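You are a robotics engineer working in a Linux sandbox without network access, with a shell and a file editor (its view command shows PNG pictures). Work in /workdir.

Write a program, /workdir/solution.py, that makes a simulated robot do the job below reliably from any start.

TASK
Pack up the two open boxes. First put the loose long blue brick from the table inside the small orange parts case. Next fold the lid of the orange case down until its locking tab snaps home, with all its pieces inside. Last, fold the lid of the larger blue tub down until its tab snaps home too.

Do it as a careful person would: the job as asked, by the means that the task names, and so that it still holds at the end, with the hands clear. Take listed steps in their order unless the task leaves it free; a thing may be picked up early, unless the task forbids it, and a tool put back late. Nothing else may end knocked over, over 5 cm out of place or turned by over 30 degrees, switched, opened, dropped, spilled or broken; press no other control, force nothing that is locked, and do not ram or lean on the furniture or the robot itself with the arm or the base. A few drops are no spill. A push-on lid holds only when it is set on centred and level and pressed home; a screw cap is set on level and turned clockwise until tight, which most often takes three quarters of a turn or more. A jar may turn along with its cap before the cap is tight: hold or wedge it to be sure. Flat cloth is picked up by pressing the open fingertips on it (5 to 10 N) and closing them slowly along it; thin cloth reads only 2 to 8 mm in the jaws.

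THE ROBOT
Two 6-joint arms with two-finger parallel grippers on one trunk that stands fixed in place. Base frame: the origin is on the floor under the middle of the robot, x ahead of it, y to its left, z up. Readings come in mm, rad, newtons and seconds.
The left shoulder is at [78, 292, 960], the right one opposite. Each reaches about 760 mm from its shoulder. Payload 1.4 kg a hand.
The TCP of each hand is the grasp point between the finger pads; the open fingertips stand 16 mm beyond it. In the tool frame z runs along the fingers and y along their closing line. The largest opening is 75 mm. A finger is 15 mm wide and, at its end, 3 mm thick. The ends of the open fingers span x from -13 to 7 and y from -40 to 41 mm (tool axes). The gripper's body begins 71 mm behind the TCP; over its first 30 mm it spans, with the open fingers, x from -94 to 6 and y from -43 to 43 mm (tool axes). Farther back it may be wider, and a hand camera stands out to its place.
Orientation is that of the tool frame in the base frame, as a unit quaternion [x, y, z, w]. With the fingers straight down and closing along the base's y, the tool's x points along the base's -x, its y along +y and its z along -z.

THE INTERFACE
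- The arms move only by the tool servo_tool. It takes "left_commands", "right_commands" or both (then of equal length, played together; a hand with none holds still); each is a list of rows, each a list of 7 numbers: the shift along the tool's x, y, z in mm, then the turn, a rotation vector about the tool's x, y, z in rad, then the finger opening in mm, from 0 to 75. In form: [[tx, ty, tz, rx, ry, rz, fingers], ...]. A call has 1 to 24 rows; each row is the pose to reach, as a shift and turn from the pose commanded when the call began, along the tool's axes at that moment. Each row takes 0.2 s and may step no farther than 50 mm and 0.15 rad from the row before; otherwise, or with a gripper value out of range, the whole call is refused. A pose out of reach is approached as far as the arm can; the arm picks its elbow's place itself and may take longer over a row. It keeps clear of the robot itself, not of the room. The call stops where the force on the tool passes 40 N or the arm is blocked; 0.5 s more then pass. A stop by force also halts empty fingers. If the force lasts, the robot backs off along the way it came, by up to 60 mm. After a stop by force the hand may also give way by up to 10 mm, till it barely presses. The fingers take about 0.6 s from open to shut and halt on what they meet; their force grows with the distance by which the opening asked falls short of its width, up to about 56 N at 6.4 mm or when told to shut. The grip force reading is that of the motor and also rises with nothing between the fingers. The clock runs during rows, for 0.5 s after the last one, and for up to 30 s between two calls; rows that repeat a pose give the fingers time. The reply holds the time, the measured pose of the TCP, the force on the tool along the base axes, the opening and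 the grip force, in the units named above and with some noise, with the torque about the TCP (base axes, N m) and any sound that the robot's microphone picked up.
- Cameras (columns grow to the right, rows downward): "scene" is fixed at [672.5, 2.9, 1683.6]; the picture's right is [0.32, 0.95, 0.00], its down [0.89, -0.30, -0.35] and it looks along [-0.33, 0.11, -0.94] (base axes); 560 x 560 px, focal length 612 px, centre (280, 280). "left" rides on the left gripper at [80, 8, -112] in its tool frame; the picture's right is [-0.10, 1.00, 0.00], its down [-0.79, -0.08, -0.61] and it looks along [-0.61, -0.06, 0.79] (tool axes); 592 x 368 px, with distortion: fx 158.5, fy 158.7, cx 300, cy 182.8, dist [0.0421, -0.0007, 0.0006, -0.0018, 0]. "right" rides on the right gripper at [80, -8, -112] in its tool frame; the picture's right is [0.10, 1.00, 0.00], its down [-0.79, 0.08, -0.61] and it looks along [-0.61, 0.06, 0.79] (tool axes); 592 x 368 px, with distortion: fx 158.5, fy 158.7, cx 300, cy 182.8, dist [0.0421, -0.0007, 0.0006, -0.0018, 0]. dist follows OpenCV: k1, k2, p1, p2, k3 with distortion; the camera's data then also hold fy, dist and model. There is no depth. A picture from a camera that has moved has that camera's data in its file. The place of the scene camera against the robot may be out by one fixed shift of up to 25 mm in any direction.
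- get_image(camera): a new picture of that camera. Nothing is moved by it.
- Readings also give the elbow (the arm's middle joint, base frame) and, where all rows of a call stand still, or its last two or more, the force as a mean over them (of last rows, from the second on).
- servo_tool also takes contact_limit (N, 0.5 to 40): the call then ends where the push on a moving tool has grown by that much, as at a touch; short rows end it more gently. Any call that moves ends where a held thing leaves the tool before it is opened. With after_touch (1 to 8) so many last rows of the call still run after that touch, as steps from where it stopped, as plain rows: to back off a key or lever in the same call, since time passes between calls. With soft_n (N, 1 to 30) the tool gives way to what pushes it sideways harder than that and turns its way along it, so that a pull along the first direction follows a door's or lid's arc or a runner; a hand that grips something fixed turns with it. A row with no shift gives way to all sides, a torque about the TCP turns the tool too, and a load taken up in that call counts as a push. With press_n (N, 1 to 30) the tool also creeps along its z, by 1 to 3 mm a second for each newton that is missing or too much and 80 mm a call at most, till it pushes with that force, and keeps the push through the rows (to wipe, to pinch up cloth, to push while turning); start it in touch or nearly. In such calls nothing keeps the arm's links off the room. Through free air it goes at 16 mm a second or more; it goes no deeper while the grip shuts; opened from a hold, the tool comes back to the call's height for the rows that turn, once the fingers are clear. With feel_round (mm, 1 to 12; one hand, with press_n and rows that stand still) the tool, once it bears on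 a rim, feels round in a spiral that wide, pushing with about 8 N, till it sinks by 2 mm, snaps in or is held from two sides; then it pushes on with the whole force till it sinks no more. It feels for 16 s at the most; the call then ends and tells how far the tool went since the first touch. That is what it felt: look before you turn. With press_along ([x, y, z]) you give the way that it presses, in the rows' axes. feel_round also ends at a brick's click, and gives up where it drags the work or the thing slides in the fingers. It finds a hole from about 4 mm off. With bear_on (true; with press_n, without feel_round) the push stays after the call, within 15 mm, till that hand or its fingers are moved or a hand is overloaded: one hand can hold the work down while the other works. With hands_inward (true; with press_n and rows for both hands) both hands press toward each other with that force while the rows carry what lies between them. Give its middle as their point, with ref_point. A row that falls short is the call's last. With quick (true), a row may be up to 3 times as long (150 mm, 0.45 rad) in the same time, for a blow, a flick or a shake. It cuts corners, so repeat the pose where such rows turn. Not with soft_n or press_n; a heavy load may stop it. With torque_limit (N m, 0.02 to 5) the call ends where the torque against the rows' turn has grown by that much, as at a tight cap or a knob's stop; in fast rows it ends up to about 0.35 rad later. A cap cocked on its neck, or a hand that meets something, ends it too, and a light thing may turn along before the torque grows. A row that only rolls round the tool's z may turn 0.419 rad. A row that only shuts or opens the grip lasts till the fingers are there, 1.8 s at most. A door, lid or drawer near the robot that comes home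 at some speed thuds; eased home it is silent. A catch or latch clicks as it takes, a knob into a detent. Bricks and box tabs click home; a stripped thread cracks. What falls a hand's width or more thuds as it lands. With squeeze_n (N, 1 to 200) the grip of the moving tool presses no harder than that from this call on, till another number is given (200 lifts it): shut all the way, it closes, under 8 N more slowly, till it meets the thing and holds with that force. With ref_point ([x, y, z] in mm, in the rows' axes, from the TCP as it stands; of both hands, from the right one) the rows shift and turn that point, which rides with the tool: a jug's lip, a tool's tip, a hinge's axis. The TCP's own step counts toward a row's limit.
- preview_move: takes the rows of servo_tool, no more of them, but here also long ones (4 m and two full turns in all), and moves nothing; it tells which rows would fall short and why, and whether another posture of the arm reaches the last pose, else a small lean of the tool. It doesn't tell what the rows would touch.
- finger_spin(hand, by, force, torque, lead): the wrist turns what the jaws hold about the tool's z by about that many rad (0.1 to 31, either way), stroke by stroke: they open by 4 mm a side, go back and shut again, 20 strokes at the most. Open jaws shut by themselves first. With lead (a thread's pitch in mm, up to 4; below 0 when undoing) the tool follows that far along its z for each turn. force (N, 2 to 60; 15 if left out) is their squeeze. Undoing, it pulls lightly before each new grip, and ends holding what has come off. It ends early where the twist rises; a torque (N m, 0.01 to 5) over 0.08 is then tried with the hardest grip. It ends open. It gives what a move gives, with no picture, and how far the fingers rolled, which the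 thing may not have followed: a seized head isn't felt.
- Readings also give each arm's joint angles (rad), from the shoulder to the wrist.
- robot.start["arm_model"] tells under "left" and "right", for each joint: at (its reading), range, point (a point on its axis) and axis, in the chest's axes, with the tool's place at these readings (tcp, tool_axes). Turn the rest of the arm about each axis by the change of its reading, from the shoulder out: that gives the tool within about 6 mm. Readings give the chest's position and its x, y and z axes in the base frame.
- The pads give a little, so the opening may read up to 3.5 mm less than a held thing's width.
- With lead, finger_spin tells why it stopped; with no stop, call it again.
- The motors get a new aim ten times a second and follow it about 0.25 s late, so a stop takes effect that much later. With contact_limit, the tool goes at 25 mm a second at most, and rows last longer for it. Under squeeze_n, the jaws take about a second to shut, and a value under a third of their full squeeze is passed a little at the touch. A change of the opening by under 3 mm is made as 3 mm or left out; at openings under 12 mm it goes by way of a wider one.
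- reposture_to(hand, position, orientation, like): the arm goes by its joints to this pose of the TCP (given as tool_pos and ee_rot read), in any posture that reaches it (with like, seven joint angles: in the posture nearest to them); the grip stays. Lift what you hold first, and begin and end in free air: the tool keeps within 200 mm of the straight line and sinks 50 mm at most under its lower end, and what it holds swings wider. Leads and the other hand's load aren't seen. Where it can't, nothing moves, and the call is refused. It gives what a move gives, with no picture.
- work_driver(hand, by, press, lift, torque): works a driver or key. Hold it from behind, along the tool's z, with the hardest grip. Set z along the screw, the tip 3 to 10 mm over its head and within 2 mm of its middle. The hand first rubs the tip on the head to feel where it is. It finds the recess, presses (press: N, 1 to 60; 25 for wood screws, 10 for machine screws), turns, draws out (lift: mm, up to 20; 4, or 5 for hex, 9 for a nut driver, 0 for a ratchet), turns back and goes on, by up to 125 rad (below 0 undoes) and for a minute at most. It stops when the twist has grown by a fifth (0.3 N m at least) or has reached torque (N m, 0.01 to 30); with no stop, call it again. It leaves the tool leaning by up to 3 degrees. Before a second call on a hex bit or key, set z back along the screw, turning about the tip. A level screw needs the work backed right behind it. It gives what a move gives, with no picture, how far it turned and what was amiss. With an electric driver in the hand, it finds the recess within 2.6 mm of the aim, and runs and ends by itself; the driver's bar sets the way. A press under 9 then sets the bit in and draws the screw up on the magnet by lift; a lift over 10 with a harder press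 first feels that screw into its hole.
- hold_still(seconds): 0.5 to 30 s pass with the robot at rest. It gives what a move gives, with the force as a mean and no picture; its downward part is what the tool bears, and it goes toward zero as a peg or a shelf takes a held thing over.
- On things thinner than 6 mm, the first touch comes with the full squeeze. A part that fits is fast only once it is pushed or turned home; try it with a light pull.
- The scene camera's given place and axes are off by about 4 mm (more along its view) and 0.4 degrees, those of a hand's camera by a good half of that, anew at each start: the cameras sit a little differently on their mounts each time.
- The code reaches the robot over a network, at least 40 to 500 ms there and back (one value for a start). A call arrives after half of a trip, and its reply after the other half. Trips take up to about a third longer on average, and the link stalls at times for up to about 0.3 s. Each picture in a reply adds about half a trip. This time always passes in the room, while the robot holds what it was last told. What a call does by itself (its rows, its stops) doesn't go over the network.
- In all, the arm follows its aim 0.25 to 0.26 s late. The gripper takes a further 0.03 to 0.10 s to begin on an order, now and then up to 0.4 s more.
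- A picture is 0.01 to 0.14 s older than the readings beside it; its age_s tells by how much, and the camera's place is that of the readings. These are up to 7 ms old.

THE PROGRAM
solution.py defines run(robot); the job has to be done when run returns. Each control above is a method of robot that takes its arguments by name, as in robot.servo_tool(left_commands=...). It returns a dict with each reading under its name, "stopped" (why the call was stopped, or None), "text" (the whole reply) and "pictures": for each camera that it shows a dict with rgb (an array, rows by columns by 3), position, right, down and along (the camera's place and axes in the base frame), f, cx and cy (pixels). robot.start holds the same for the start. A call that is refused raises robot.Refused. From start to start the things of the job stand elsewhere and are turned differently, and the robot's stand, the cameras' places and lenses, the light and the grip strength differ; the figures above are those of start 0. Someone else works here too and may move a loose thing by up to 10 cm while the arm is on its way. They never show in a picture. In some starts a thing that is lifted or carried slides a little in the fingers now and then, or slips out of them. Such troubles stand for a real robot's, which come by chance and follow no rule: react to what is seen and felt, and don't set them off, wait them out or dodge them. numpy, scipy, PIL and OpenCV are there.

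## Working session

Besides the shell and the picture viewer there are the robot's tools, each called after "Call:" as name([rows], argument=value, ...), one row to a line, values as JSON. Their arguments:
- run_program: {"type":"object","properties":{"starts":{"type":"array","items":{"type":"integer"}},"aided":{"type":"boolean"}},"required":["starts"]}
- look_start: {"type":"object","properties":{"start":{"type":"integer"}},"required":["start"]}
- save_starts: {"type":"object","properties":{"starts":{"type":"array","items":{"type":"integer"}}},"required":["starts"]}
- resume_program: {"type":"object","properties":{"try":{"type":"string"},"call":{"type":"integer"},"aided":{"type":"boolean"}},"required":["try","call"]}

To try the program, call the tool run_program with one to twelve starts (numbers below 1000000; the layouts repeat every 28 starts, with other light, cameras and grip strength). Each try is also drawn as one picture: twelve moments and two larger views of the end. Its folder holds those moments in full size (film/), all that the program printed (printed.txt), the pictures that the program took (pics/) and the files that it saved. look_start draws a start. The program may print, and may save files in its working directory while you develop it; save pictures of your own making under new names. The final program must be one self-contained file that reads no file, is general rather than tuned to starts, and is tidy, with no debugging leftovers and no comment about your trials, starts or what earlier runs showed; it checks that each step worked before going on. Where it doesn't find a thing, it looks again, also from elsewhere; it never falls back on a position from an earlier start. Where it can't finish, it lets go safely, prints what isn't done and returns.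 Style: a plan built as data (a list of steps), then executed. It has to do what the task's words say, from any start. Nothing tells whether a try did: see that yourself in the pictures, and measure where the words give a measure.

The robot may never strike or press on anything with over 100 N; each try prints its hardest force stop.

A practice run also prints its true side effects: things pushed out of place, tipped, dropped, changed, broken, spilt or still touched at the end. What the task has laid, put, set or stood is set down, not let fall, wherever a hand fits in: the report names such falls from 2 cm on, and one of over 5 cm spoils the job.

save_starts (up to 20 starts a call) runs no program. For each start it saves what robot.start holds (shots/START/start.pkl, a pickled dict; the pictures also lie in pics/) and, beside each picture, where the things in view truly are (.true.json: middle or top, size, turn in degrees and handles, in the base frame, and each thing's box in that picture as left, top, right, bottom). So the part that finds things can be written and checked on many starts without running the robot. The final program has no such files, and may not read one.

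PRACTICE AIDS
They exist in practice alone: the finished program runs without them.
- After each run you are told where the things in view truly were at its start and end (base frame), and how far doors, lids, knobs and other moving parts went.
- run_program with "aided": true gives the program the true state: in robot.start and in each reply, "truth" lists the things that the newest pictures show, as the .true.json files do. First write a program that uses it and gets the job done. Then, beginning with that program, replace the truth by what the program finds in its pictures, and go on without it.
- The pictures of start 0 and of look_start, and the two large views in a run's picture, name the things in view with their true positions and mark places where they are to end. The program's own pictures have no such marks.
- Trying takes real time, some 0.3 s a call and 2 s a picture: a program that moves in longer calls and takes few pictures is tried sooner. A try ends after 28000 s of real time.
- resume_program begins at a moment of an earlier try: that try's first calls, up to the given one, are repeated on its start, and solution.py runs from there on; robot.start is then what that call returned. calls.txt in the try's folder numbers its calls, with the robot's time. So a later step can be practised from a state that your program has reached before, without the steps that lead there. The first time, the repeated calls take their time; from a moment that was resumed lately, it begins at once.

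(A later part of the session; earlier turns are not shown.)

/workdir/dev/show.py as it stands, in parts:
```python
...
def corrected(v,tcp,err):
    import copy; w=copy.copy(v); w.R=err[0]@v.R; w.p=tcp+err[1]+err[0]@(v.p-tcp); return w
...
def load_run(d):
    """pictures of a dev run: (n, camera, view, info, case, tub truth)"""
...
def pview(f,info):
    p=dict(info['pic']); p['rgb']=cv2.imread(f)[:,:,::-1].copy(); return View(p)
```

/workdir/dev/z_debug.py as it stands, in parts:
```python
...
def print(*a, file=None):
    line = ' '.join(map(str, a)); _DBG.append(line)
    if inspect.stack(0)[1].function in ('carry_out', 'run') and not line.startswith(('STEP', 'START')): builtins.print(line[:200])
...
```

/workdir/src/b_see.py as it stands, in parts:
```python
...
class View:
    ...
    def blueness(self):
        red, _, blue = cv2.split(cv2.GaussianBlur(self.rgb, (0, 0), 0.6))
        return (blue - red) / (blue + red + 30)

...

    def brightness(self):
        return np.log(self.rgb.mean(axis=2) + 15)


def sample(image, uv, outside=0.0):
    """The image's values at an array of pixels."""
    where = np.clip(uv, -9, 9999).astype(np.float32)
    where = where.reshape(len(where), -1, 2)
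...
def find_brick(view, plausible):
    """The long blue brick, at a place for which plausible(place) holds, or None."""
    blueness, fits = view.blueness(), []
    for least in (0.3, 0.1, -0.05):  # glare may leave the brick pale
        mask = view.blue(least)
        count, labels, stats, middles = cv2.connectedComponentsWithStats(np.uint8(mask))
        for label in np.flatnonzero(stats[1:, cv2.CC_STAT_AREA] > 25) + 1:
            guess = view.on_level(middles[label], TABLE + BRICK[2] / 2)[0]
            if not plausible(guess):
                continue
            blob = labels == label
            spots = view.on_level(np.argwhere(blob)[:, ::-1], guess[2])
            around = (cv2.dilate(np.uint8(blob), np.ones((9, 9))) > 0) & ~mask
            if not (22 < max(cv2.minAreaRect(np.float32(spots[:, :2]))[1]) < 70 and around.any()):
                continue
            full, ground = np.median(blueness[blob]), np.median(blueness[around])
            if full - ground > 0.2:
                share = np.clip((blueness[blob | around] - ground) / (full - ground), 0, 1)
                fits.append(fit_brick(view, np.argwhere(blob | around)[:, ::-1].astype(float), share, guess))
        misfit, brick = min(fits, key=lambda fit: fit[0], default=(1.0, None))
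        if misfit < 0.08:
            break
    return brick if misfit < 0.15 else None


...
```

```bash
cd /workdir && cat src/d_steps.py
```

```text
# ---------------------------------------------------------------- the job

BRICK_OPENING = 54.0
LID_OPENING = 60.0
FORK_OPENING = 40.0
VIEWPOINTS = [(0, 0), (-30, 30), (20, 15)]  # how far round and back a hand's camera goes on further tries


def pinch_pose(box, angle, slant):
    """The hand on the lid's side edge that is nearer to the robot, slanted toward the hinge."""
    along, to_hinge, _ = box.lid_axes(angle).T
    end = -np.sign(along[0])
    z = -end * along * np.cos(np.radians(slant)) + to_hinge * np.sin(np.radians(slant))
    x = unit(to_hinge - z * (z @ to_hinge))
    return np.column_stack([x, np.cross(z, x), z]), box.on_lid([end * (box.half[0] - 10), box.lid_length - 24, 0], angle)


def backed(pose, distance, up=0.0):
    return pose[0], pose[1] - distance * pose[0][:, 2] + up * UP


def folding_ways(box):
    """Ways to fold a lid: up to it, round the hinge as far as the wrist turns, on with open fingers, and away."""
    for slant, last, low in grid(range(0, 40, 6), range(30, 76, 5), (12, 18, 24, 30)):
        if last - low > 48 or last > box.lid:
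            continue
        pinched = [pinch_pose(box, angle, slant) for angle in np.linspace(box.lid - 2, last, 8)]
        R, offset = pinched[-1][0], FORK_OPENING / 2 * box.lid_axes(last)[:, 2]
        forked = [(R, pinch_pose(box, angle, slant)[1] + offset) for angle in np.linspace(last, low, 3)]
        yield last / 60 + low / 25, [backed(pinched[0], 55), *pinched, *forked, backed(forked[-1], 55, 10)]


class Job:
    """What is known of the table, and the actions that the plan is made of."""

    def __init__(self, robot):
        self.link = Link(robot)
        self.arms = {side: Arm(self.link, side) for side in ("left", "right")}
        self.boxes = {}
        self.fixtures = [TABLE_BLOCK]
        self.handled, self.shut = set(), set()
        self.attempt = 0
        self.brick = self.empty_half = self.carrier = None

    def look(self, camera):
        return View(self.link.call("get_image", camera=camera)["pictures"][camera])

    def other(self, arm):
        return self.arms["left" if arm.side == "right" else "right"]

    def obstacles(self, handled=(), without_lid=None):
        blocks = list(self.fixtures)
        for name, box in self.boxes.items():
            blocks += wall_blocks(box)
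            if name != without_lid:
                blocks += lid_blocks(box)
                if box.down and name not in self.shut:  # until it is latched, the lid may stand ajar
                    blocks += lid_blocks(replace(box, lid=28.0))
        return Obstacles(blocks, handled)

    def park(self, arm):
        arm.park(self.obstacles())

    def let_go(self):
        """Set down what is held and lift the hands off what they touch."""
        carrier, self.carrier = self.carrier, None
        if carrier and carrier.width > 5:
            self.set_aside(carrier)
        for arm in self.arms.values():
            if arm.gap(arm.joints, self.obstacles(), arm.opening) < 10:
                arm.grip(max(arm.opening, 25) if arm.width > 0.8 else arm.opening)
                arm.rise(45)

    def clear_hands(self):
        self.let_go()
        for arm in self.arms.values():
            self.park(arm)

    # ---- finding things

    def look_over(self):
        """The scene camera's picture with the arms out of its way."""
        self.clear_hands()
        return self.look("scene")

    def locate(self, view, name):
        if name in self.boxes:
            box, share = find_box_again(view, self.boxes[name], name not in self.handled)
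        else:
            box, share = find_box(view, BOXES[name])
        if share < (0.45 if box.down else 0.6):
            raise Failed(f"the {box.name} is not to be seen")
        if box.clear and box.bare is None:
            box, self.empty_half = replace(box, bare=paleness(view, box)), emptier_half(view, box)
        self.boxes[name] = replace(box, centre=box.centre * [1, 1, 0] + TABLE * UP)

    def survey(self):
        """Find the boxes and the brick in the scene camera's picture."""
        view = self.look_over()
        for name in BOXES:
            if name not in self.shut:
                self.locate(view, name)
        if len(self.fixtures) == 1:
            self.fixtures += [lamp_block(self.boxes["tub"]), *find_tray(view)]
        self.brick = find_brick(view, self.on_table)

    def on_table(self, place):
        return 150 < place[0] < 760 and abs(place[1]) < 500 and not any(b.holds(place) for b in self.boxes.values())

    def hand_view(self, arm):
        return self.look(arm.side).corrected(arm.reading[1], arm.error)

    def peer(self, arm, place, distance, best_yaw):
        """Bring a hand's camera to where it sees a place from about this distance."""
        options = []
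        for yaw, lean, far in grid(best_yaw + np.arange(-45, 46, 15), [20, 30, 40, 50], [1.0, 1.15, 1.3, 1.5]):
            camera = place - far * distance * hand_axes(yaw, lean + 12)[:, 2]
            cost = abs(yaw - best_yaw) / 60 + abs(lean - 30) / 40 + far
            options.append((cost, [pose_with(CAMERA, hand_axes(yaw, lean), camera)]))
        arm.travel(*arm.choose(options, self.obstacles(), arm.opening, 35 if arm.aligned else 60), self.obstacles())

    def align(self, arm, name, spread):
        """Tie a hand to a box by a picture from where the hand stands."""
        view, box = self.look(arm.side), self.boxes[name]
        error, share = hand_error(view, box, arm.reading[1], arm.error, spread)
        if share < (0.6 if box.down else 0.7):
            raise Failed(f"the {arm.side} hand does not see the {box.name} where it was")
        arm.error, arm.aligned = error, True
        for other in self.arms.values():
            if not other.aligned:
                other.error = np.eye(3), error[1] * [1, 1, 0]
        return view.corrected(arm.reading[1], error)

    def face(self, arm, name):
        """Look at a box from close by and tie the hand to it."""
        box = self.boxes[name]
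        swing, farther = VIEWPOINTS[self.attempt % len(VIEWPOINTS)]
        yaw = (45.0 if arm.side == "right" else -10.0) + swing
        self.peer(arm, box.centre + box.height * UP, 70 + 1.9 * box.half[0] + farther, yaw)
        return self.align(arm, name, (0.04, 10.0))

    def seek_brick(self):
        """Search the table beside the tub with the hand cameras."""
        for side, spot in (("right", (230, 90, 0)), ("right", (70, 190, 0)), ("left", (220, -60, 0))):
            arm, place = self.arms[side], self.boxes["tub"].world(spot)
            self.park(self.other(arm))
            self.peer(arm, place, 280.0, bearing(place - arm.chain.points[0]))
            brick = find_brick(self.hand_view(arm), self.on_table)
            if brick:
                return brick
        raise Failed("the blue brick is not to be seen")

    def brick_near(self, arm, place, within):
        brick = find_brick(self.hand_view(arm), lambda p: self.on_table(p) and np.linalg.norm(p - place) < within)
        if brick is None:
            raise Failed("the blue brick is not where it was")
        return brick

    # ---- the brick

    def grasp_poses(self, arm, brick):
        """The hand above the brick and round it."""
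        options = []
        for quarter, skew, lean in grid(range(4), (-18, -9, 0, 9, 18), range(0, 41, 5)):
            R, p = pose_with(PAD, hand_axes(brick.yaw + 90 * quarter + skew, lean), brick.centre)
            options.append((0.8 * (quarter % 2) + abs(skew) / 20 + lean / 60, [(R, p + 40 * UP), (R, p)]))
        return arm.choose(options, self.obstacles([TABLE_BLOCK]), BRICK_OPENING, 15.0)

    def pick_brick(self, arm, brick):
        arm.opening = BRICK_OPENING
        for _ in range(4):
            above, (R, _) = self.grasp_poses(arm, brick)
            arm.travel(above, self.obstacles())
            arm.settle()
            aimed, brick = brick, self.brick_near(arm, brick.centre, 140)
            if np.linalg.norm(brick.centre - aimed.centre) < 15 and abs(wrap(brick.yaw - aimed.yaw, 180)) < 8:
                break
        else:
            raise Failed("the blue brick does not stay in its place")
        lengthwise = abs(R[:, 1] @ heading(brick.yaw)) > 0.7
        aim = brick.centre
        for _ in range(4):
            arm.move(pose_with(PAD, R, aim + 25 * UP))
            arm.touch_down(TABLE)
            brick = self.brick_near(arm, brick.centre, 40)
            miss = (brick.centre - arm.pose[1] - arm.pose[0] @ PAD) * [1, 1, 0]
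            if abs(miss @ R[:, 1]) < 7 and np.linalg.norm(np.cross(miss, R[:, 1])) < (3.5 if lengthwise else 5):
                break
            arm.move(pose_with(PAD, R, aim + 35 * UP))
            aim = aim + miss
        arm.grip(0)
        self.carrier = arm
        arm.rise(45)
        if not -5 < arm.width - brick.size[0 if lengthwise else 1] < 3:
            raise Failed("the fingers do not hold the blue brick")

    def release(self, arm, level, above):
        """Lower the held brick until it stands on this height, open the fingers and lift them off."""
        arm.touch_down(level)
        if arm.width < 5:
            raise Failed("the blue brick has slipped from the fingers")
        arm.grip(arm.width + 12)
        self.carrier, arm.lead = None, NO_OFFSET
        arm.move(backed(above, 0, 10))

    def set_aside(self, arm):
        """Set the held brick down beside the tub, where both arms reach it."""
        spot = self.boxes["tub"].world([230, 10, BRICK[2] / 2])
        middle = np.mean([bearing(spot - a.chain.points[0]) for a in self.arms.values()])
        poses = (pose_with(PAD, hand_axes(middle + skew, lean), spot + 30 * UP) for skew, lean in grid((0, -20, 20), (10, 20, 30)))
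        above, = arm.choose([(n / 10, [pose]) for n, pose in enumerate(poses)], self.obstacles([TABLE_BLOCK]), arm.width)
        arm.travel(above, self.obstacles())
        self.release(arm, TABLE, above)
        return Brick(spot, middle, BRICK)

    def place_brick(self, arm):
        case, options = self.boxes["case"], []
        for skew, lean, x in grid(range(-40, 41, 10), range(5, 41, 5), (31, 37, 43)):
            R = hand_axes(wrap(case.yaw - 45, 180) + 45 + skew, lean)
            poses = [pose_with(PAD, R, case.world([self.empty_half * x, 0, z])) for z in (case.height + 28, 30, FLOOR + 5)]
            options.append((abs(skew) / 60 + abs(lean - 18) / 40 + abs(x - 37) / 30, poses))
        above, inside, _ = arm.choose(options, self.obstacles([TABLE_BLOCK]), arm.width + 8, 15.0)
        arm.travel(above, self.obstacles())
        try:
            self.align(arm, "case", (0.025, 6.0))
        except Failed:
            self.face(arm, "case")
            arm.travel(above, self.obstacles())
        arm.move(above)
        arm.settle(5.0)
        arm.move(inside)
        self.release(arm, TABLE + FLOOR, above)

    def brick_packed(self):
        return shows_brick(self.face(self.arms["right"], "case"), self.boxes["case"], self.empty_half)

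    def pack_brick(self):
        left, right = self.arms["left"], self.arms["right"]
        if self.brick_packed():
            return
        brick = self.brick or self.seek_brick()
        try:
            self.grasp_poses(right, brick)
        except Failed:
            self.park(right)
            self.face(left, "tub")
            self.pick_brick(left, brick)
            brick = self.set_aside(left)
        self.park(left)
        self.pick_brick(right, brick)
        self.place_brick(right)
        if not self.brick_packed():
            raise Failed("the blue brick is not to be seen in the case")

    # ---- the lids

    def fold_lid(self, name):
        """Pinch the lid by its side edge, turn it about its hinge and ease it down."""
        arm, box = self.arms["right"], self.boxes[name]
        if box.down:
            return
        self.face(arm, name)
        self.link.clicked = False
        openings = [LID_OPENING] * 2 + [3.0] * 7 + [FORK_OPENING] * 4
        before, *way, after = arm.choose(folding_ways(box), self.obstacles(without_lid=name), openings, 20.0)
        pinched, forked = way[:-3], way[-3:]
        arm.opening = LID_OPENING
        arm.travel(before, self.obstacles())
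        arm.settle(4.0)
        self.handled.add(name)
        arm.move(pinched[0])
        arm.settle(4.0)
        try:
            arm.grip(0)
            if not 0.8 < arm.width < 7:
                raise Failed(f"the fingers do not hold the lid of the {box.name}")
            arm.move(*pinched[1:], step=8.0)
            if arm.width < 0.8:
                raise Failed(f"the lid of the {box.name} has slipped from the fingers")
        except Failed:
            arm.grip(LID_OPENING)
            arm.move(backed(arm.pose, 55))
            raise
        self.boxes[name] = replace(box, lid=LID_DOWN)
        arm.opening = FORK_OPENING
        arm.move(*forked, step=8.0)
        arm.lead = NO_OFFSET
        arm.move(after)
        self.locate(self.look_over(), name)
        if not self.boxes[name].down:
            raise Failed(f"the lid of the {box.name} has not come down")

    def press_lid(self, arm, name):
        """Press a lid beside its tab with the shut fingertips."""
        box = self.boxes[name]
        self.park(self.other(arm))
        arm.opening = 0.0
        self.face(arm, name)
        arc = [box.on_lid([0, box.lid_length - 15, 1.5], angle) for angle in (38, 25, 12, 1)]
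        radial, options = bearing(arc[-1] - arm.chain.points[0]), []
        for skew, lean in grid(range(-60, 61, 15), range(0, 41, 5)):
            R = hand_axes(radial + skew, lean)
            options.append((lean / 40 + abs(skew) / 200, [pose_with(TIP, R, point) for point in arc]))
        above, *nearer, _ = arm.choose(options, self.obstacles(wall_blocks(box), name), 0.0)
        arm.travel(above, self.obstacles())
        arm.move(*nearer)
        arm.settle()
        try:
            arm.touch_down(arc[-1][2], 22.0)
            arm.press_until_click()
        except Failed:
            if not self.link.clicked:  # the jolt of the snap itself may stop the arm
                raise
        arm.rise(50)

    def snap_lid(self, name, side):
        self.fold_lid(name)
        if not self.link.clicked:
            self.press_lid(self.arms[side], name)
        if not self.link.clicked:
            raise Failed(f"the tab of the {self.boxes[name].name} has not snapped home")
        self.shut.add(name)
        self.link.clicked = False


# ---------------------------------------------------------------- the plan

PLAN = [
    # what is to be done, the action, its arguments, how often it may be tried
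    ("find the boxes", Job.survey, (), 3),
    ("put the blue brick into the orange case", Job.pack_brick, (), 7),
    ("fold down the lid of the orange case", Job.fold_lid, ("case",), 4),
    ("snap the orange case shut", Job.snap_lid, ("case", "right"), 4),
    ("fold down the lid of the blue tub", Job.fold_lid, ("tub",), 4),
    ("snap the blue tub shut", Job.snap_lid, ("tub", "left"), 4),
    ("take the hands away", Job.clear_hands, (), 3),
]


def carry_out(job, words, action, arguments, tries):
    """Do one step; after a trouble, look at the table afresh and try again."""
    for job.attempt in range(tries):
        try:
            if job.attempt and action not in (Job.survey, Job.clear_hands):
                job.survey()
            action(job, *arguments)
            return True
        except Failed as trouble:
            print(f"{words}: {trouble}")
    return False


def run(robot):
    job = Job(robot)
    for number, step in enumerate(PLAN):
        if not carry_out(job, *step):
            carry_out(job, *PLAN[-1])
            print("Not done:", "; ".join(words for words, *_ in PLAN[number:-1] or PLAN[-1:]))
            return
    print("The blue brick is in the orange case, and both boxes are snapped shut.")
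```

```bash
cd /workdir && cat dev/z_debug.py && cat dev/ed.py dev/off.py dev/show.py && cat t_brick.py && ls runs | tail -30 && ls runs/010_start47 runs/010_start47/pics && cat runs/010_start47/printed.txt
```

```text
import pickle, inspect, traceback, time
np.set_printoptions(precision=1, suppress=True, linewidth=220)
_LOG = []
import builtins
_DBG = []
def print(*a, file=None):
    line = ' '.join(map(str, a)); _DBG.append(line)
    if inspect.stack(0)[1].function in ('carry_out', 'run') and not line.startswith(('STEP', 'START')): builtins.print(line[:200])
def _where():
    return '>'.join(f.function for f in inspect.stack(0)[::-1] if f.function not in ('run','_run','<module>','_where','servo_tool','get_image','send','drive','look','_inner','carry_out','call','assume','hand_view','move','pack_brick','clear_hands') and 'solution' in f.filename)[-60:]
def _truth(r):
    t = r.get('truth')
    if not t: return ''
    T = {x['name']: x for x in (t if isinstance(t, list) else t['things'])}
    o = ''
    for n in ('parts case', 'spares tub'):
        if n in T: o += f" {n[-4:]}={T[n]['centre']},{T[n]['yaw']},{T[n]['tilt']}"
        if 'lid of the ' + n in T: o += f" lid={T['lid of the ' + n]['now']}"
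    for x in (t if isinstance(t, list) else t['things']):
        if x['name'] == 'two-by-four brick' and x['centre'][0] < 760: o += f" brick={x['centre']},{x['yaw']},{x['tilt']}"
    return o.replace('.0','')
class _Proxy:
    def __init__(s, robot): s.r = robot; s.start = robot.start; s.Refused = robot.Refused; s.n = 0; s.job = None; s.last = robot.start
    def servo_tool(s, **kw):
        r = s.last = s.r.servo_tool(**kw); s.n += 1
        side = 'left' if 'left_commands' in kw else 'right'
        rows = kw[side + '_commands']; arm = s.job.arms[side]
        R0, p0 = arm.commanded; cp = p0 + R0 @ rows[-1][:3]; cR = R0 @ turn(rows[-1][3:6])
        R = Rotation.from_quat(r[side + '_ee_rot']).as_matrix(); p = np.array(r[side + '_tool_pos'])
        ex = [l for l in r['text'].split('\n') if l and not l.startswith(('stops so', 'left_', 'right_', 'time_s', 'chest', 'left joints', 'right joints'))]
        print(f"{s.n:3d} t={r['time_s']} {side[0]} {_where()} n={len(rows)} tip={p + arm.error[1] + arm.error[0] @ R @ TIP} lag={p - cp} {np.degrees(rotvec(R @ cR.T))} F={r[side + '_force']} op={r[side + '_opening']}/{r[side + '_gripper_force']}", *ex)
        _LOG.append(('move', s.n, side, (cR, cp), {k: v for k, v in r.items() if k != 'pictures'}))
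        return r
    def get_image(s, camera):
        r = s.r.get_image(camera=camera); s.n += 1
        print(f"{s.n:3d} PIC {camera} {_where()}{_truth(r)}", r.get('heard', ''))
        arm = s.job.arms.get(camera)
        _LOG.append(('pic', s.n, camera, dict(where=_where(), boxes={k: dict(v.__dict__) for k, v in s.job.boxes.items()}, error=arm and arm.error, reading=arm and arm.reading, joints=arm and arm.joints, width=arm and arm.width, pic={k: v for k, v in r['pictures'][camera].items() if k != 'rgb'}), r.get('truth')))
        return r
def _spy(name, show):
    f = globals()[name]
    def _inner(*a, **k):
        r = f(*a, **k); print('      ', name, show(r)); return r
    globals()[name] = _inner
_spy('hand_error', lambda r: f"{np.degrees(rotvec(r[0][0]))} {r[0][1]} share={r[1]:.2f}")
_spy('find_box', lambda r: f"{r[0].centre} {r[0].yaw:.1f} share={r[1]:.2f}")
_spy('find_brick', lambda r: r and f"{r.centre} {r.yaw:.0f} {r.size}")
_spy('find_box_again', lambda r: f"{r[0].centre} {r[0].yaw:.1f} lid={r[0].lid} share={r[1]:.2f}")
_spy('shows_brick', str)
_carry = carry_out
def carry_out(job, words, action, *a):
    print('STEP', words)
    ok = _carry(job, words, action, *a)
    if EXTRA and action in (Job.snap_lid, Job.fold_lid):
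        job.clear_hands(); job.look('scene')
    return ok
EXTRA = False
_init = Job.__init__
def _job_init(self, robot):
    robot.job = self; _init(self, robot)
Job.__init__ = _job_init
_run = run
def run(robot):
    print('START', _truth(robot.start))
    try:
        _run(_Proxy(robot))
    except Exception:
        print(traceback.format_exc()[-190:]); _DBG.append(traceback.format_exc())
    finally:
        open('debug.txt', 'w').write('\n'.join(_DBG) + '\n')
        pickle.dump(_LOG, open('log.pkl', 'wb'))
def sub(f,a,b):
    s=open(f).read(); assert s.count(a)==1,(f,a,s.count(a))
    open(f,'w').write(s.replace(a,b))
A,B,C,D,Z='src/a_head.py','src/b_see.py','src/c_arm.py','src/d_steps.py','dev/z_debug.py'
import sys,time,json,pickle,glob
exec(''.join(open(f).read() for f in sorted(glob.glob('src/*.py'))))
np.set_printoptions(precision=2,suppress=True,linewidth=200)
CASE,TUB=BOXES.values()
class Fake:
    def __init__(s,n): s.start=pickle.load(open(f'shots/{n}/start.pkl','rb'))
def true_box(T,B):
    n='parts case' if B.clear else 'spares tub'; L=T['lid of the '+n]
    yaw=T[n]['yaw'] if n in T else bearing(L['axis'])+180
    b=replace(B,centre=np.zeros(3),yaw=yaw,lid=L['now'])
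    return replace(b,centre=(np.array(L['pivot'])-b.on_lid([0,0,0],0))*[1,1,0]+TABLE*UP)
def truth(n):
    T={t['name']:t for t in json.load(open(f'shots/{n}/pics/000_scene.true.json'))['things']}
    b=T['two-by-four brick']
    return true_box(T,CASE),true_box(T,TUB),np.array(b['centre']),b['yaw']
def loadpic(f):
    p=json.load(open(f[:-4]+'.json')); p['rgb']=cv2.imread(f)[:,:,::-1].copy(); return p
def cam_tcp(v,side):
    s=1 if side=='left' else -1
    A=Rotation.from_matrix(np.array([[-.1*s,1,0],[-.79,-.08*s,-.61],[-.61,-.06*s,.79]]).T).as_matrix()
    R=v.R@A.T; return R,v.p-R@[80,8*s,-112]
def corrected(v,tcp,err):
    import copy; w=copy.copy(v); w.R=err[0]@v.R; w.p=tcp+err[1]+err[0]@(v.p-tcp); return w
def overlay(v,boxes,k=2,col=(0,255,0),im=None):
    if im is None: im=cv2.resize(np.uint8(v.rgb[:,:,::-1]),None,fx=k,fy=k,interpolation=cv2.INTER_CUBIC)
    for b in boxes:
        a=b.half[0]; L=b.lid_length
        P=np.vstack([b.outline()[0][::2],b.on_lid(grid([-a,a],np.linspace(0,L,8),[0]),b.lid),b.on_lid(grid(np.linspace(-a,a,10),[L],[0]),b.lid)])
        for u in (v.project(P)+.5)*k-.5:
            if np.abs(u).max()<5000: cv2.circle(im,tuple(np.round(u*16).astype(int)),14,col,-1,cv2.LINE_AA,4)
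    return im
def mont(ims,out,cols):
    H=max(i.shape[0] for i in ims); W=max(i.shape[1] for i in ims)
    rows=(len(ims)+cols-1)//cols; M=np.zeros((rows*H,cols*W,3),np.uint8)
    for n,i in enumerate(ims): M[n//cols*H:n//cols*H+i.shape[0],n%cols*W:n%cols*W+i.shape[1]]=i
    cv2.imwrite(out,M,[cv2.IMWRITE_JPEG_QUALITY,92])

def load_run(d):
    """pictures of a dev run: (n, camera, view, info, case, tub truth)"""
    import os
    log=pickle.load(open(d+'/log.pkl','rb')); n=int(d.split('start')[-1])
    files=[f for f in sorted(glob.glob(d+'/pics/*.png')) if not os.path.basename(f).startswith('000')]
    pics=[e for e in log if e[0]=='pic']; out=[]; last={}
    for f,(_,k,cam,info,tr) in zip(files,pics):
        assert f.endswith(cam+'.png')
        T={} if not tr else {t['name']:t for t in (tr if isinstance(tr,list) else tr['things'])}
        last.update(T); tb={}
        for name,B in(('case',CASE),('tub',TUB)):
            try: tb[name]=true_box(last,B)
            except KeyError: pass
        out.append((f,cam,info,tb,dict(last)))
    return out
def pview(f,info):
    p=dict(info['pic']); p['rgb']=cv2.imread(f)[:,:,::-1].copy(); return View(p)
exec(open('dev/off.py').read())
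_f=fit_brick; seen=[]
def fit_brick(*a):
    r=_f(*a); seen.append(round(r[0],3)); return r
for n in sorted(int(f.split('/')[1]) for f in glob.glob('shots/*')):
    if len(sys.argv)>1 and n<int(sys.argv[1]): continue
    case,tub,c,yaw=truth(n); st=Fake(n).start; o=f'{n:3d}'
    for cam in('scene','left','right'):
        v=View(st['pictures'][cam]); seen.clear(); t=time.time()
        b=find_brick(v,lambda p:200<p[0]<760 and abs(p[1])<450)
        o+=' | '+(f'{np.round(b.centre-c)[:2]!s:12} {wrap(b.yaw-yaw,180):5.0f} {b.size[1]:.0f}' if b else 'none'.ljust(21))+f' {[float(x) for x in seen]!s:16} {time.time()-t:.1f}'
    print(o,np.round(find_tray(View(st['pictures']['scene']))[0][2]))
005_start4
006_start0
006_start13
006_start15
006_start17
006_start2
006_start26
007_start1
007_start10
007_start3
007_start5
007_start6
007_start7
007_start8
007_start9
008_start6
009_start11
009_start12
009_start14
009_start16
009_start19
009_start20
010_start31
010_start34
010_start40
010_start44
010_start46
010_start47
010_start49
010_start55
runs/010_start47:
calls.txt
debug.txt
film
film.png
log.pkl
pics
printed.txt
solution.py

runs/010_start47/pics:
000_left.json
000_left.png
000_right.json
000_right.png
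000_scene.json
000_scene.png
005_scene.json
005_scene.png
008_right.json
008_right.png
013_right.json
013_right.png
017_scene.json
017_scene.png
020_right.json
020_right.png
025_right.json
025_right.png
031_right.json
031_right.png
038_right.json
038_right.png
045_right.json
045_right.png
057_right.json
057_right.png
059_right.json
059_right.png
075_scene.json
075_scene.png
079_right.json
079_right.png
094_right.json
094_right.png
110_scene.json
110_scene.png
112_left.json
112_left.png
115_scene.json
115_scene.png
117_left.json
117_left.png
put the blue brick into the orange case: the blue brick is not where it was
snap the blue tub shut: the left hand does not see the blue tub where it was
The blue brick is in the orange case, and both boxes are snapped shut.
```

```bash
cd /workdir && cat dev/dry.py && cat runs/010_start47/debug.txt | cut -c1-200 | head -80
```

```text
# kinematic dry run of the plan on true positions: no pictures, ideal arms
exec(open('dev/off.py').read())
class Dry(Fake):
    class Refused(Exception): pass
    def __init__(s,n):
        Fake.__init__(s,n); s.r={k:v for k,v in s.start.items() if k!='pictures'}; s.rows=0; s.width=16
        s.ch={k:Chain(s.start['arm_model'][k],np.array(s.start['chest position'])) for k in('left','right')}
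    def servo_tool(s,**kw):
        side='left' if 'left_commands' in kw else 'right'; rows=np.array(kw[side+'_commands']); assert len(rows)<=24
        R0=Rotation.from_quat(s.r[side+'_ee_rot']).as_matrix(); p0=np.array(s.r[side+'_tool_pos']); r=s.r=dict(s.r); prev=np.zeros(7); s.rows+=len(rows)+3
        r['text']=''; r['stopped']=None
        for row in rows:
            assert np.linalg.norm(row[:3]-prev[:3])<=50 and np.linalg.norm(rotvec(turn(prev[3:6]).T@turn(row[3:6])))<=0.15 and 0<=row[6]<=75; prev=row
            R,p=R0@turn(row[3:6]),p0+R0@row[:3]; q=s.ch[side].solve(R,p,0.0)
            if q is None: r['text']='out of reach'; print('   OUT OF REACH',side,p); break
            r[side+'_ee_rot']=Rotation.from_matrix(R).as_quat(); r[side+'_tool_pos']=p; r[side+'_joint angles']=np.insert(q,2,0); r[side+'_opening']=max(row[6],s.width)
        return r
def lid_angle(self,point):
    _,y,z=(point-self.on_lid([0,0,0],0))@self.axes
    return float(np.degrees(np.arctan2(z,-y)))
Box.lid_angle=lid_angle
def dry(n,brick=None,plan=None):
    rb=Dry(n); job=Job(rb); case,tub,c,yaw=truth(n); job.boxes=dict(case=case,tub=tub); job.brick=brick or Brick(c,yaw%180,BRICK); job.empty_half=1
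    job.fixtures=[TABLE_BLOCK,lamp_block(tub),*find_tray(View(rb.start['pictures']['scene']))]
    def align(arm,*a): arm.aligned=True
    job.look=lambda c:None; job.locate=lambda v,n:None; job.align=align; job.brick_near=lambda arm,p,w:state['b']
    out=[]; state=dict(b=job.brick,k=0)
    def packed(): job.face(job.arms['right'],'case'); state['k']+=1; return state['k']>1
    job.brick_packed=packed
    def aside(arm): state['b']=Job.set_aside(job,arm); return state['b']
    job.set_aside=aside
    def touch(self,level,tol=0): R,p=self.pose; self.move((R,p+UP*(level-lowest(R,p))))
    Arm.touch_down=touch
    def press(self):
        q=self.joints; F=[f for f in range(8,41,4) if self.chain.solve(*self.chain.pose(q+self.chain.yielding(q,-f*UP)),0.04) is not None]
        out.append(f'F{max(F)}'); self.link.clicked=True
    Arm.press_until_click=press
    def choose(self,options,obstacles,opening,*a):
        who=sys._getframe(1).f_code.co_name
        P=_choose(self,options,obstacles,opening,*a); R=P[0][0]; Q=[self.solve(p) for p in P]
        g=f"g{min(self.gap(q,obstacles,w) for q,w in zip(Q,np.broadcast_to(opening,len(Q)))):.0f} s{max(map(self.chain.strain,Q)):.1f}".replace(' s0.0','')
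        if who=='fold_lid':
            b=sys._getframe(1).f_locals['box']; rb.width=2.5
            out.append(f"fold({b.lid_angle(P[8][1]):.0f},{b.lid_angle(P[11][1]-(P[9][1]-P[8][1])):.0f} {g})")
        else: out.append(f"{who[:5]}{self.side[0]}({bearing(np.cross(R[:,1],UP)):.0f},{np.degrees(np.arccos(-R[2,2])):.0f} {g})")
        if who=='grasp_poses': rb.width=16 if abs(R[:,1]@heading(state['b'].yaw))<.7 else 32
        return P
    Arm.choose=choose; t=time.time()
    def route(self,goal,obstacles):
        N=_route(self,goal,obstacles); g=[self.gap(q,obstacles,self.opening) for a,b in zip(N,N[1:]) for q in np.linspace(a,b,20)]
        if min(g)<min(g[0],g[-1],22)-2: out.append(f'!route{min(g):.0f}')
        return N
    Arm.route=route
    try:
        job.clear_hands()
        for words,action,args,_ in PLAN[1:plan]: action(job,*args)
    except Failed as f: out.append('FAILED '+str(f))
    print(n,f'{rb.rows*.2:.0f}s cpu{time.time()-t:.0f}',*[o for i,o in enumerate(out) if not(o.startswith('peer') and i) and not(i and o==out[i-1])])
_choose=Arm.choose; _route=Arm.route
if __name__=='__main__':
    for n in map(int,sys.argv[1:]) if len(sys.argv)>1 else range(28): dry(n)
START 
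STEP find the boxes
  1 t=3.8 l survey>look_over>park>park n=16 tip=[304.4 388.6 987.2] lag=[-0.8 -0.5 -0.5] [-0.   0.4  0.2] F=[1.2, -0.7, -0.3] op=74.9/0.1
  2 t=4.8 l survey>look_over>park>park n=2 tip=[284.5 422.9 982.5] lag=[-0.4  0.1 -2.2] [-0.2  0.3  0.2] F=[4.4, 1.1, 2.3] op=74.9/0.0
  3 t=8.4 r survey>look_over>park>park n=15 tip=[ 285.1 -421.4  983.8] lag=[ 0.2  1.4 -0.9] [ 0.1  0.2 -0. ] F=[3.8, -1.0, 2.9] op=74.9/0.2
  4 PIC scene survey>look_over 
       find_box [ 595.9 -225.   777.3] 41.0 share=1.00
       find_box [578.1 198.2 778.2] -134.9 share=1.00
       find_brick [540.2   3.3 765. ] 87 [32. 16. 10.]
STEP put the blue brick into the orange case
  5 t=18.4 r brick_packed>face>peer>travel n=14 tip=[ 567.4 -253.2  882.1] lag=[-2.9 -2.5  1.1] [-0.3  0.5 -0.6] F=[-5.6, 0.8, -0.3] op=74.9/0.0
  6 PIC right brick_packed>face>align 
       hand_error [-0.4  4.2 -1.3] [-9.9  3.6 -7.8] share=0.98
       shows_brick False
  7 t=23.8 r pick_brick>travel n=16 tip=[351.7 -94.6 939.9] lag=[2.1 1.5 0.7] [0.2 0.3 0.3] F=[6.5, 4.0, 2.3] op=54.1/0.0
  8 t=26.6 r pick_brick>travel n=11 tip=[543.5   2.2 807.3] lag=[-1.1 -0.9  5.3] [0.  0.2 0.5] F=[-8.1, -5.4, 0.3] op=54.1/0.0
  9 t=27.4 r pick_brick>settle n=1 tip=[544.3   2.2 803. ] lag=[-1.2 -1.7  5.3] [-0.   0.4  0.6] F=[-5.7, -4.4, 0.0] op=54.1/0.0
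 10 PIC right pick_brick>brick_near 
       find_brick None
put the blue brick into the orange case: the blue brick is not where it was
 11 t=32.2 r survey>look_over>park>park n=16 tip=[ 357.6 -223.   954.1] lag=[ 1.8  1.7 -0.9] [-0.  -0.2  0.3] F=[4.2, 1.9, 1.1] op=54.1/0.0
 12 t=35.0 r survey>look_over>park>park n=11 tip=[ 276.3 -421.1  976.2] lag=[ 2.3 -1.6 -0.4] [-0.2 -0.2  0.7] F=[3.2, -0.2, 1.9] op=54.1/0.1
 13 PIC scene survey>look_over 
       find_box_again [ 595.9 -224.9  777.6] 41.0 lid=115.0 share=1.00
       find_box_again [578.1 198.2 778.3] -134.9 lid=115.0 share=1.00
       find_brick [540.2   3.2 765. ] 87 [32. 16. 10.]
 14 t=41.4 r brick_packed>face>peer>travel n=15 tip=[ 568.2 -234.1  914.6] lag=[-2.1 -2.3  3.7] [-0.1  0.2 -0.6] F=[-10.1, -2.2, -2.4] op=54.1/0.1
 15 PIC right brick_packed>face>align 
       hand_error [-0.8  4.8 -1.1] [-9.2  0.8 -4. ] share=1.00
       shows_brick False
 16 t=46.6 r pick_brick>travel n=16 tip=[484.4 -32.4 918.6] lag=[-1.   1.5  6.6] [0.6 0.  0.5] F=[-3.2, -2.5, 1.4] op=54.1/0.1
 17 t=48.4 r pick_brick>travel n=6 tip=[544.6   3.2 807.8] lag=[-0.1  0.2  5.7] [ 0.  -0.1 -0.1] F=[-9.6, -5.5, 1.4] op=54.1/0.1
 18 t=49.2 r pick_brick>settle n=1 tip=[546.1   3.5 803.9] lag=[1.4 0.7 6.4] [ 0.1 -0.4 -0.2] F=[0.9, 1.9, 1.1] op=54.1/0.1
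 19 PIC right pick_brick>brick_near 
       find_brick [543.    8.2 765. ] 85 [32. 16. 10.]
 20 t=50.8 r pick_brick n=2 tip=[548.5   7.8 791.4] lag=[ 0.9 -0.1  8.8] [ 0.2 -0.4 -0.1] F=[-6.9, -5.0, 1.5] op=54.1/0.0
 21 t=52.2 r pick_brick>touch_down n=4 tip=[553.   10.9 774.8] lag=[ 5.2  2.9 14.5] [ 0.8 -1.2 -0.2] F=[-0.6, -0.4, 1.7] op=54.1/0.0
 22 t=53.2 r pick_brick>touch_down n=2 tip=[552.2  11.5 770.6] lag=[ 4.4  3.5 17.3] [ 0.6 -1.1 -0. ] F=[-1.5, -1.4, 5.6] op=53.8/0.1
 23 t=54.2 r pick_brick>touch_down n=2 tip=[552.1  11.9 770.1] lag=[ 4.3  3.9 23.8] [ 0.6 -1.1 -0. ] F=[1.0, 1.2, 7.8] op=53.8/0.0
 24 PIC right pick_brick>brick_near 
       find_brick [531.3  10.8 765. ] 81 [32. 16. 10.]
 25 t=56.5 r pick_brick n=5 tip=[544.1   4.8 779.2] lag=[ -3.3  -2.9 -13.1] [-0.9  1.  -0.1] F=[-0.1, 0.5, -2.9] op=54.1/0.0
 26 t=57.5 r pick_brick n=2 tip=[530.8   4.4 775. ] lag=[-0.4 -2.  -7.3] [-0.8  1.   0. ] F=[5.6, 4.7, -2.1] op=54.1/0.0
 27 t=58.9 r pick_brick>touch_down n=4 tip=[533.5   7.5 769.1] lag=[2.  0.8 9. ] [ 0.5 -0.5  0.1] F=[1.5, -0.3, 1.3] op=54.1/0.0
 28 t=59.9 r pick_brick>touch_down n=2 tip=[533.7   7.8 765.4] lag=[ 2.2  1.2 12.3] [ 0.4 -0.6 -0. ] F=[-1.3, -0.3, 3.8] op=53.8/0.0
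 29 t=60.9 r pick_brick>touch_down n=2 tip=[533.2   7.7 764.9] lag=[ 1.7  1.1 18.8] [ 0.3 -0.6  0.1] F=[-4.2, -3.8, 5.6] op=53.8/0.0
 30 PIC right pick_brick>brick_near 
       find_brick [528.7  11.3 765. ] 82 [32. 16. 10.]
 31 t=62.9 r pick_brick>grip n=3 tip=[538.2  11.3 765. ] lag=[ 6.4  4.6 18.9] [ 1.1 -2.  -0. ] F=[-4.0, -3.8, 4.3] op=31.0/53.5
 32 t=64.7 r pick_brick>rise n=6 tip=[535.7   9.4 797.9] lag=[ -2.3  -1.8 -11.9] [-0.8  1.  -0.1] F=[-2.9, -3.6, -2.1] op=31.0/52.8
 33 t=69.3 r place_brick>travel n=16 tip=[ 411.2 -248.4  934.6] lag=[-2.   0.2  2. ] [-0.3 -0.2 -0.1] F=[-4.5, -0.4, -3.2] op=31.0/53.0
 34 t=72.3 r place_brick>travel n=12 tip=[ 627.7 -197.9  828.1] lag=[0.8 0.3 3.8] [-0.3 -0.6 -0.7] F=[-12.8, -1.4, -1.3] op=31.0/52.9
 35 PIC right place_brick>align 
       hand_error [-0.3  4.2 -0.1] [-11.1   2.   -5.9] share=0.86
 36 t=74.4 r place_brick n=1 tip=[ 628.1 -196.4  826.5] lag=[1.3 1.7 2.2] [ 0.1 -0.5 -0. ] F=[9.6, 1.1, 0.4] op=31.0/52.6
 37 t=75.8 r place_brick n=4 tip=[ 627.9 -197.5  790. ] lag=[1.1 0.6 3.7] [ 0.2 -0.5  0. ] F=[8.8, 0.7, 1.0] op=31.0/52.7
 38 t=77.2 r place_brick>release>touch_down n=4 tip=[ 629.5 -196.8  776.3] lag=[2.6 1.3 8.8] [ 0.2 -0.8  0.1] F=[-0.1, 0.4, 2.3] op=31.0/52.9
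 39 t=78.2 r place_brick>release>touch_down n=2 tip=[ 629.8 -196.7  772.9] lag=[ 2.9  1.4 12.4] [ 0.2 -0.8 -0. ] F=[0.6, 0.3, 3.7] op=31.0/52.9
 40 t=79.2 r place_brick>release>touch_down n=2 tip=[ 632.  -196.4  772.8] lag=[ 4.9  1.7 19.2] [ 0.3 -1.4 -0. ] F=[4.6, 1.0, 5.2] op=31.0/53.3
 41 t=80.4 r place_brick>release>grip n=3 tip=[ 630.9 -196.6  763.9] lag=[ 3.9  1.5 15.6] [ 0.3 -1.1  0. ] F=[-1.9, -0.3, 4.0] op=42.9/0.4
 42 t=82.6 r place_brick>release n=8 tip=[ 630.2 -196.5  843.3] lag=[3.2 1.5 8.8] [ 0.4 -1.3  0. ] F=[-12.6, -1.8, -0.5] op=42.9/0.0
 43 t=85.7 r brick_packed>face>peer>travel n=12 tip=[ 568.9 -229.9  902.9] lag=[-1.2  1.6 -7.8] [0.  1.  0.9] F=[8.6, 2.1, 1.7] op=42.9/0.0
 44 PIC right brick_packed>face>align 
       hand_error [-0.9  4.7 -0.5] [-11.9   3.6  -5.4] share=1.00
       shows_brick True
STEP fold down the lid of the orange case
 45 t=89.3 r fold_lid>face>peer>travel n=8 tip=[ 581.1 -238.2  890.2] lag=[0.4 2.1 4. ] [-0.2 -0.4 -0.4] F=[2.1, 0.5, 1.9] op=42.9/0.1
 46 PIC right fold_lid>face>align 
       hand_error [-0.8  3.9 -0.9] [-12.7   5.1  -7.1] share=1.00
 47 t=97.0 r fold_lid>travel n=16 tip=[ 435.8 -240.5  885.3] lag=[ 0.2  0.1 -2.6] [0.  0.6 0. ] F=[3.7, -1.0, 0.9] op=60.1/0.1
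 48 t=99.0 r fold_lid>travel n=7 tip=[ 456.5 -210.2  904.6] lag=[-0.3 -0.6 -2.5] [0.2 0.8 0.3] F=[3.2, 0.1, 0.3] op=60.1/0.1
 49 t=100.6 r fold_lid n=5 tip=[ 494.9 -189.2  877.4] lag=[-3.9  0.7 -0. ] [0.2 0.5 0.4] F=[-3.8, -1.2, 1.4] op=60.1/0.1
 50 t=102.2 r fold_lid>grip n=3 tip=[ 495.7 -188.1  878.1] lag=[-3.1  1.8  0.7] [-0.1  0.2  0.2] F=[-2.7, -0.7, 1.3] op=2.3/52.8
 51 t=106.1 r fold_lid n=16 tip=[ 524.9 -222.6  880.4] lag=[-2.5  0.3 -2.5] [-0.6  0.1 -0.1] F=[-8.0, 2.1, -0.1] op=2.3/52.5
 52 t=110.0 r fold_lid n=16 tip=[ 552.4 -253.4  863.6] lag=[-1.4 -0.1 -1.5] [-1.4  0.1 -0.1] F=[2.1, -0.7, -0.4] op=2.3/52.9
 53 t=111.2 r fold_lid n=3 tip=[ 557.5 -258.   857.2] lag=[-0.5  0.1 -2.5] [-1.5 -0.4 -0.1] F=[-6.5, 3.5, -0.7] op=2.3/52.3
 54 t=114.0 r fold_lid n=11 tip=[ 564.2 -266.1  832.2] lag=[-0.3 -0.5  2.7] [-0.9 -0.2 -0.2] F=[-5.8, 4.1, 0.5] op=40.3/0.1
 55 t=115.6 r fold_lid n=5 tip=[ 545.8 -310.9  864.8] lag=[-0.1  1.   2.4] [-0.8 -0.1 -0. ] F=[-5.6, 4.6, -0.6] op=40.3/0.1
 56 t=119.7 r fold_lid>look_over>park>park n=16 tip=[ 295.8 -411.7  972.6] lag=[ 4.3  2.2 -1.2] [ 0.4 -0.2  0.7] F=[5.2, -2.4, 1.9] op=40.3/0.1
 57 t=120.5 r fold_lid>look_over>park>park n=1 tip=[ 275.  -416.2  977.3] lag=[ 3.7  1.8 -0.1] [ 0.  -0.4  0.6] F=[-1.1, -1.1, 0.7] op=40.3/0.0
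```

```bash
cd /workdir && python -c "
import cv2,numpy as np
ims=[cv2.imread('runs/010_start47/pics/%s_right.png'%k) for k in ('013','025','031','038')]
M=np.vstack([np.hstack(ims[:2]),np.hstack(ims[2:])]); cv2.imwrite('v/g.jpg',M)"
```

```text
(no output)
```

View /workdir/v/g.jpg

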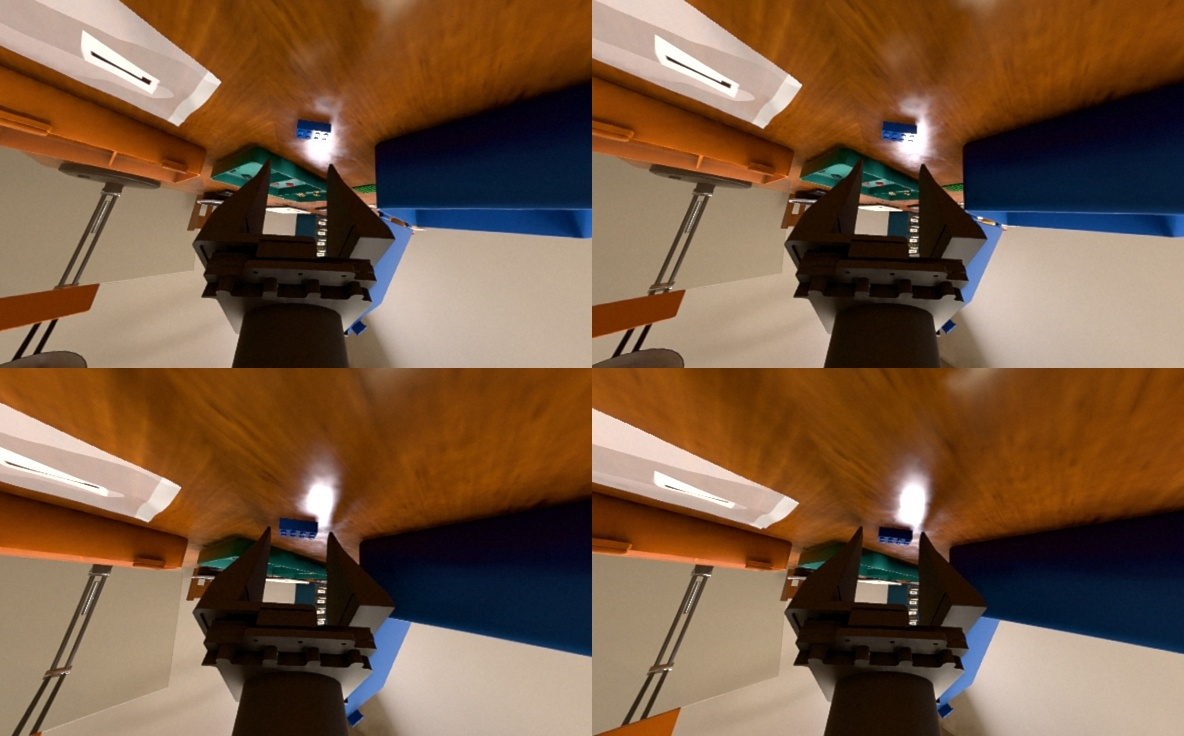

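```bash
cd /workdir && cat > dev/t_brick_runs.py <<'E'
exec(open('dev/off.py').read()); exec(open('dev/show.py').read())
import os
_f=fit_brick; seen=[]
def fit_brick(*a):
    r=_f(*a); seen.append(round(float(r[0]),3)); return r
for d in sorted(glob.glob('runs/0*_start*')):
    if not os.path.exists(d+'/log.pkl') or d<'runs/006': continue
    try: pics=load_run(d)
    except Exception as e: print(d,'skip',e); continue
    o=[]
    for f,cam,info,tb,T in pics:
        if 'brick_near' not in info['where']: continue
        v=pview(f,info).corrected(info['reading'][1],info['error']); seen.clear()
        R,p=info['reading']; place=p+info['error'][1]
        b=find_brick(v,lambda q:np.linalg.norm((q-place)[:2])<100)
        o.append(f"{os.path.basename(f)[:3]} "+(f"{b.centre[0]:.0f},{b.centre[1]:.0f},{b.yaw:.0f},{b.size[1]:.0f}" if b else 'NONE')+f" {seen}")
    print(d[5:],' | '.join(o))
E
python dev/t_brick_runs.py > /tmp/before.txt; cat /tmp/before.txt
```

```text
006_start0 016 368,82,139,16 [0.008] | 020 365,84,140,16 [0.007] | 026 368,83,138,16 [0.007]
006_start13 015 419,209,100,16 [0.016] | 019 421,207,99,16 [0.009] | 025 425,183,98,16 [0.028] | 033 426,188,98,16 [0.025] | 041 424,191,99,16 [0.023]
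006_start15 015 463,95,166,16 [0.007] | 020 437,97,166,16 [0.037] | 026 437,99,167,16 [0.03]
006_start17 012 461,203,19,16 [0.053] | 017 457,205,21,16 [0.07] | 022 452,204,19,16 [0.105, 0.104, 0.104] | 029 455,207,18,16 [0.114, 0.112, 0.111] | 036 456,207,18,16 [0.096, 0.096, 0.096]
006_start2 012 548,90,34,16 [0.021] | 016 538,86,32,16 [0.072] | 023 539,86,32,16 [0.077]
006_start26 013 419,207,62,16 [0.019] | 018 410,190,63,16 [0.02] | 025 413,192,61,16 [0.046]
007_start1 015 324,156,0,16 [0.007] | 020 319,154,1,16 [0.02] | 026 318,154,180,16 [0.036]
007_start10 013 492,-13,55,16 [0.009] | 017 492,-17,55,16 [0.015] | 023 492,-19,54,16 [0.014]
007_start3 011 373,61,32,16 [0.017] | 018 377,65,31,16 [0.017]
007_start5 015 430,221,156,16 [0.04] | 020 428,218,156,16 [0.024] | 025 423,205,154,16 [0.014] | 030 425,206,152,16 [0.176, 0.022]
007_start6 015 318,5,103,16 [0.01] | 020 320,2,100,16 [0.044] | 026 320,2,101,16 [0.047]
007_start7 012 304,122,53,16 [0.01] | 015 302,124,52,16 [0.012] | 021 303,122,53,16 [0.017]
007_start8 014 487,23,81,16 [0.011] | 018 486,9,81,16 [0.018] | 026 485,9,81,16 [0.008]
007_start9 011 430,144,26,16 [0.009] | 016 423,138,27,16 [0.017] | 023 423,138,26,16 [0.024]
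009_start11 
009_start12 
009_start14 
009_start16 
009_start19 
009_start20 
010_start31 011 345,35,32,16 [0.017] | 017 347,36,31,16 [0.027]
010_start34 013 321,12,102,16 [0.009] | 018 323,7,100,16 [0.046] | 024 323,9,104,16 [0.045]
010_start40 017 413,-36,131,16 [0.004] | 023 410,-34,131,16 [0.006]
010_start44 011 400,180,118,16 [0.015] | 015 402,173,118,16 [0.015] | 021 402,175,119,16 [0.021]
010_start46 014 330,43,118,16 [0.005] | 020 328,43,118,16 [0.013]
010_start47 013 NONE [0.205, 0.19] | 025 543,8,85,16 [0.136, 0.114] | 031 531,11,81,16 [0.089, 0.049] | 038 529,11,82,16 [0.101, 0.022]
010_start49 014 404,39,175,16 [0.01] | 021 407,38,176,16 [0.007]
010_start55 011 411,122,22,16 [0.009] | 017 409,120,23,16 [0.009]
```

```bash
cd /workdir && python - <<'E'
from dev.ed import *
sub(B,'''    def brightness(self):
        return np.log(self.rgb.mean(axis=2) + 15)
''','''    def brightness(self):
        return np.log(self.rgb.mean(axis=2) + 15)

    def glare(self):
        """The pixels that are too white to tell a colour."""
        return cv2.dilate(np.uint8(self.rgb.min(axis=2) > 215), np.ones((3, 3))) > 0
''')
sub(B,'''    blueness, fits = view.blueness(), []
''','''    blueness, glare, fits = view.blueness(), view.glare(), []
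''')
sub(B,'''            around = (cv2.dilate(np.uint8(blob), np.ones((9, 9))) > 0) & ~mask
''','''            around = (cv2.dilate(np.uint8(blob), np.ones((9, 9))) > 0) & ~mask & ~glare
''')
sub(B,'''                share = np.clip((blueness[blob | around] - ground) / (full - ground), 0, 1)
                fits.append(fit_brick(view, np.argwhere(blob | around)[:, ::-1].astype(float), share, guess))
''','''                used = blob & ~glare | around
                share = np.clip((blueness[used] - ground) / (full - ground), 0, 1)
                fits.append(fit_brick(view, np.argwhere(used)[:, ::-1].astype(float), share, guess))
''')
E
python dev/t_brick_runs.py > /tmp/after.txt; diff /tmp/before.txt /tmp/after.txt | grep '^>' ; python -c "
import cv2,numpy as np
ims=[cv2.resize(cv2.imread('runs/006_start17/pics/%s_right.png'%k)[100:220,230:390],None,fx=3,fy=3) for k in ('012','022','036')]
cv2.imwrite('v/g.jpg',np.hstack(ims))"
```

```text
> 006_start2 012 548,90,34,16 [0.021] | 016 538,86,33,16 [0.068] | 023 539,86,32,16 [0.077]
> 007_start1 015 324,156,0,16 [0.007] | 020 319,154,2,16 [0.02] | 026 318,154,180,16 [0.036]
> 007_start6 015 318,5,103,16 [0.01] | 020 320,2,100,16 [0.044] | 026 320,2,101,16 [0.046]
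> 010_start47 013 536,13,83,16 [0.025] | 025 544,9,83,16 [0.028] | 031 531,11,80,16 [0.078] | 038 529,11,81,16 [0.115, 0.022]
```

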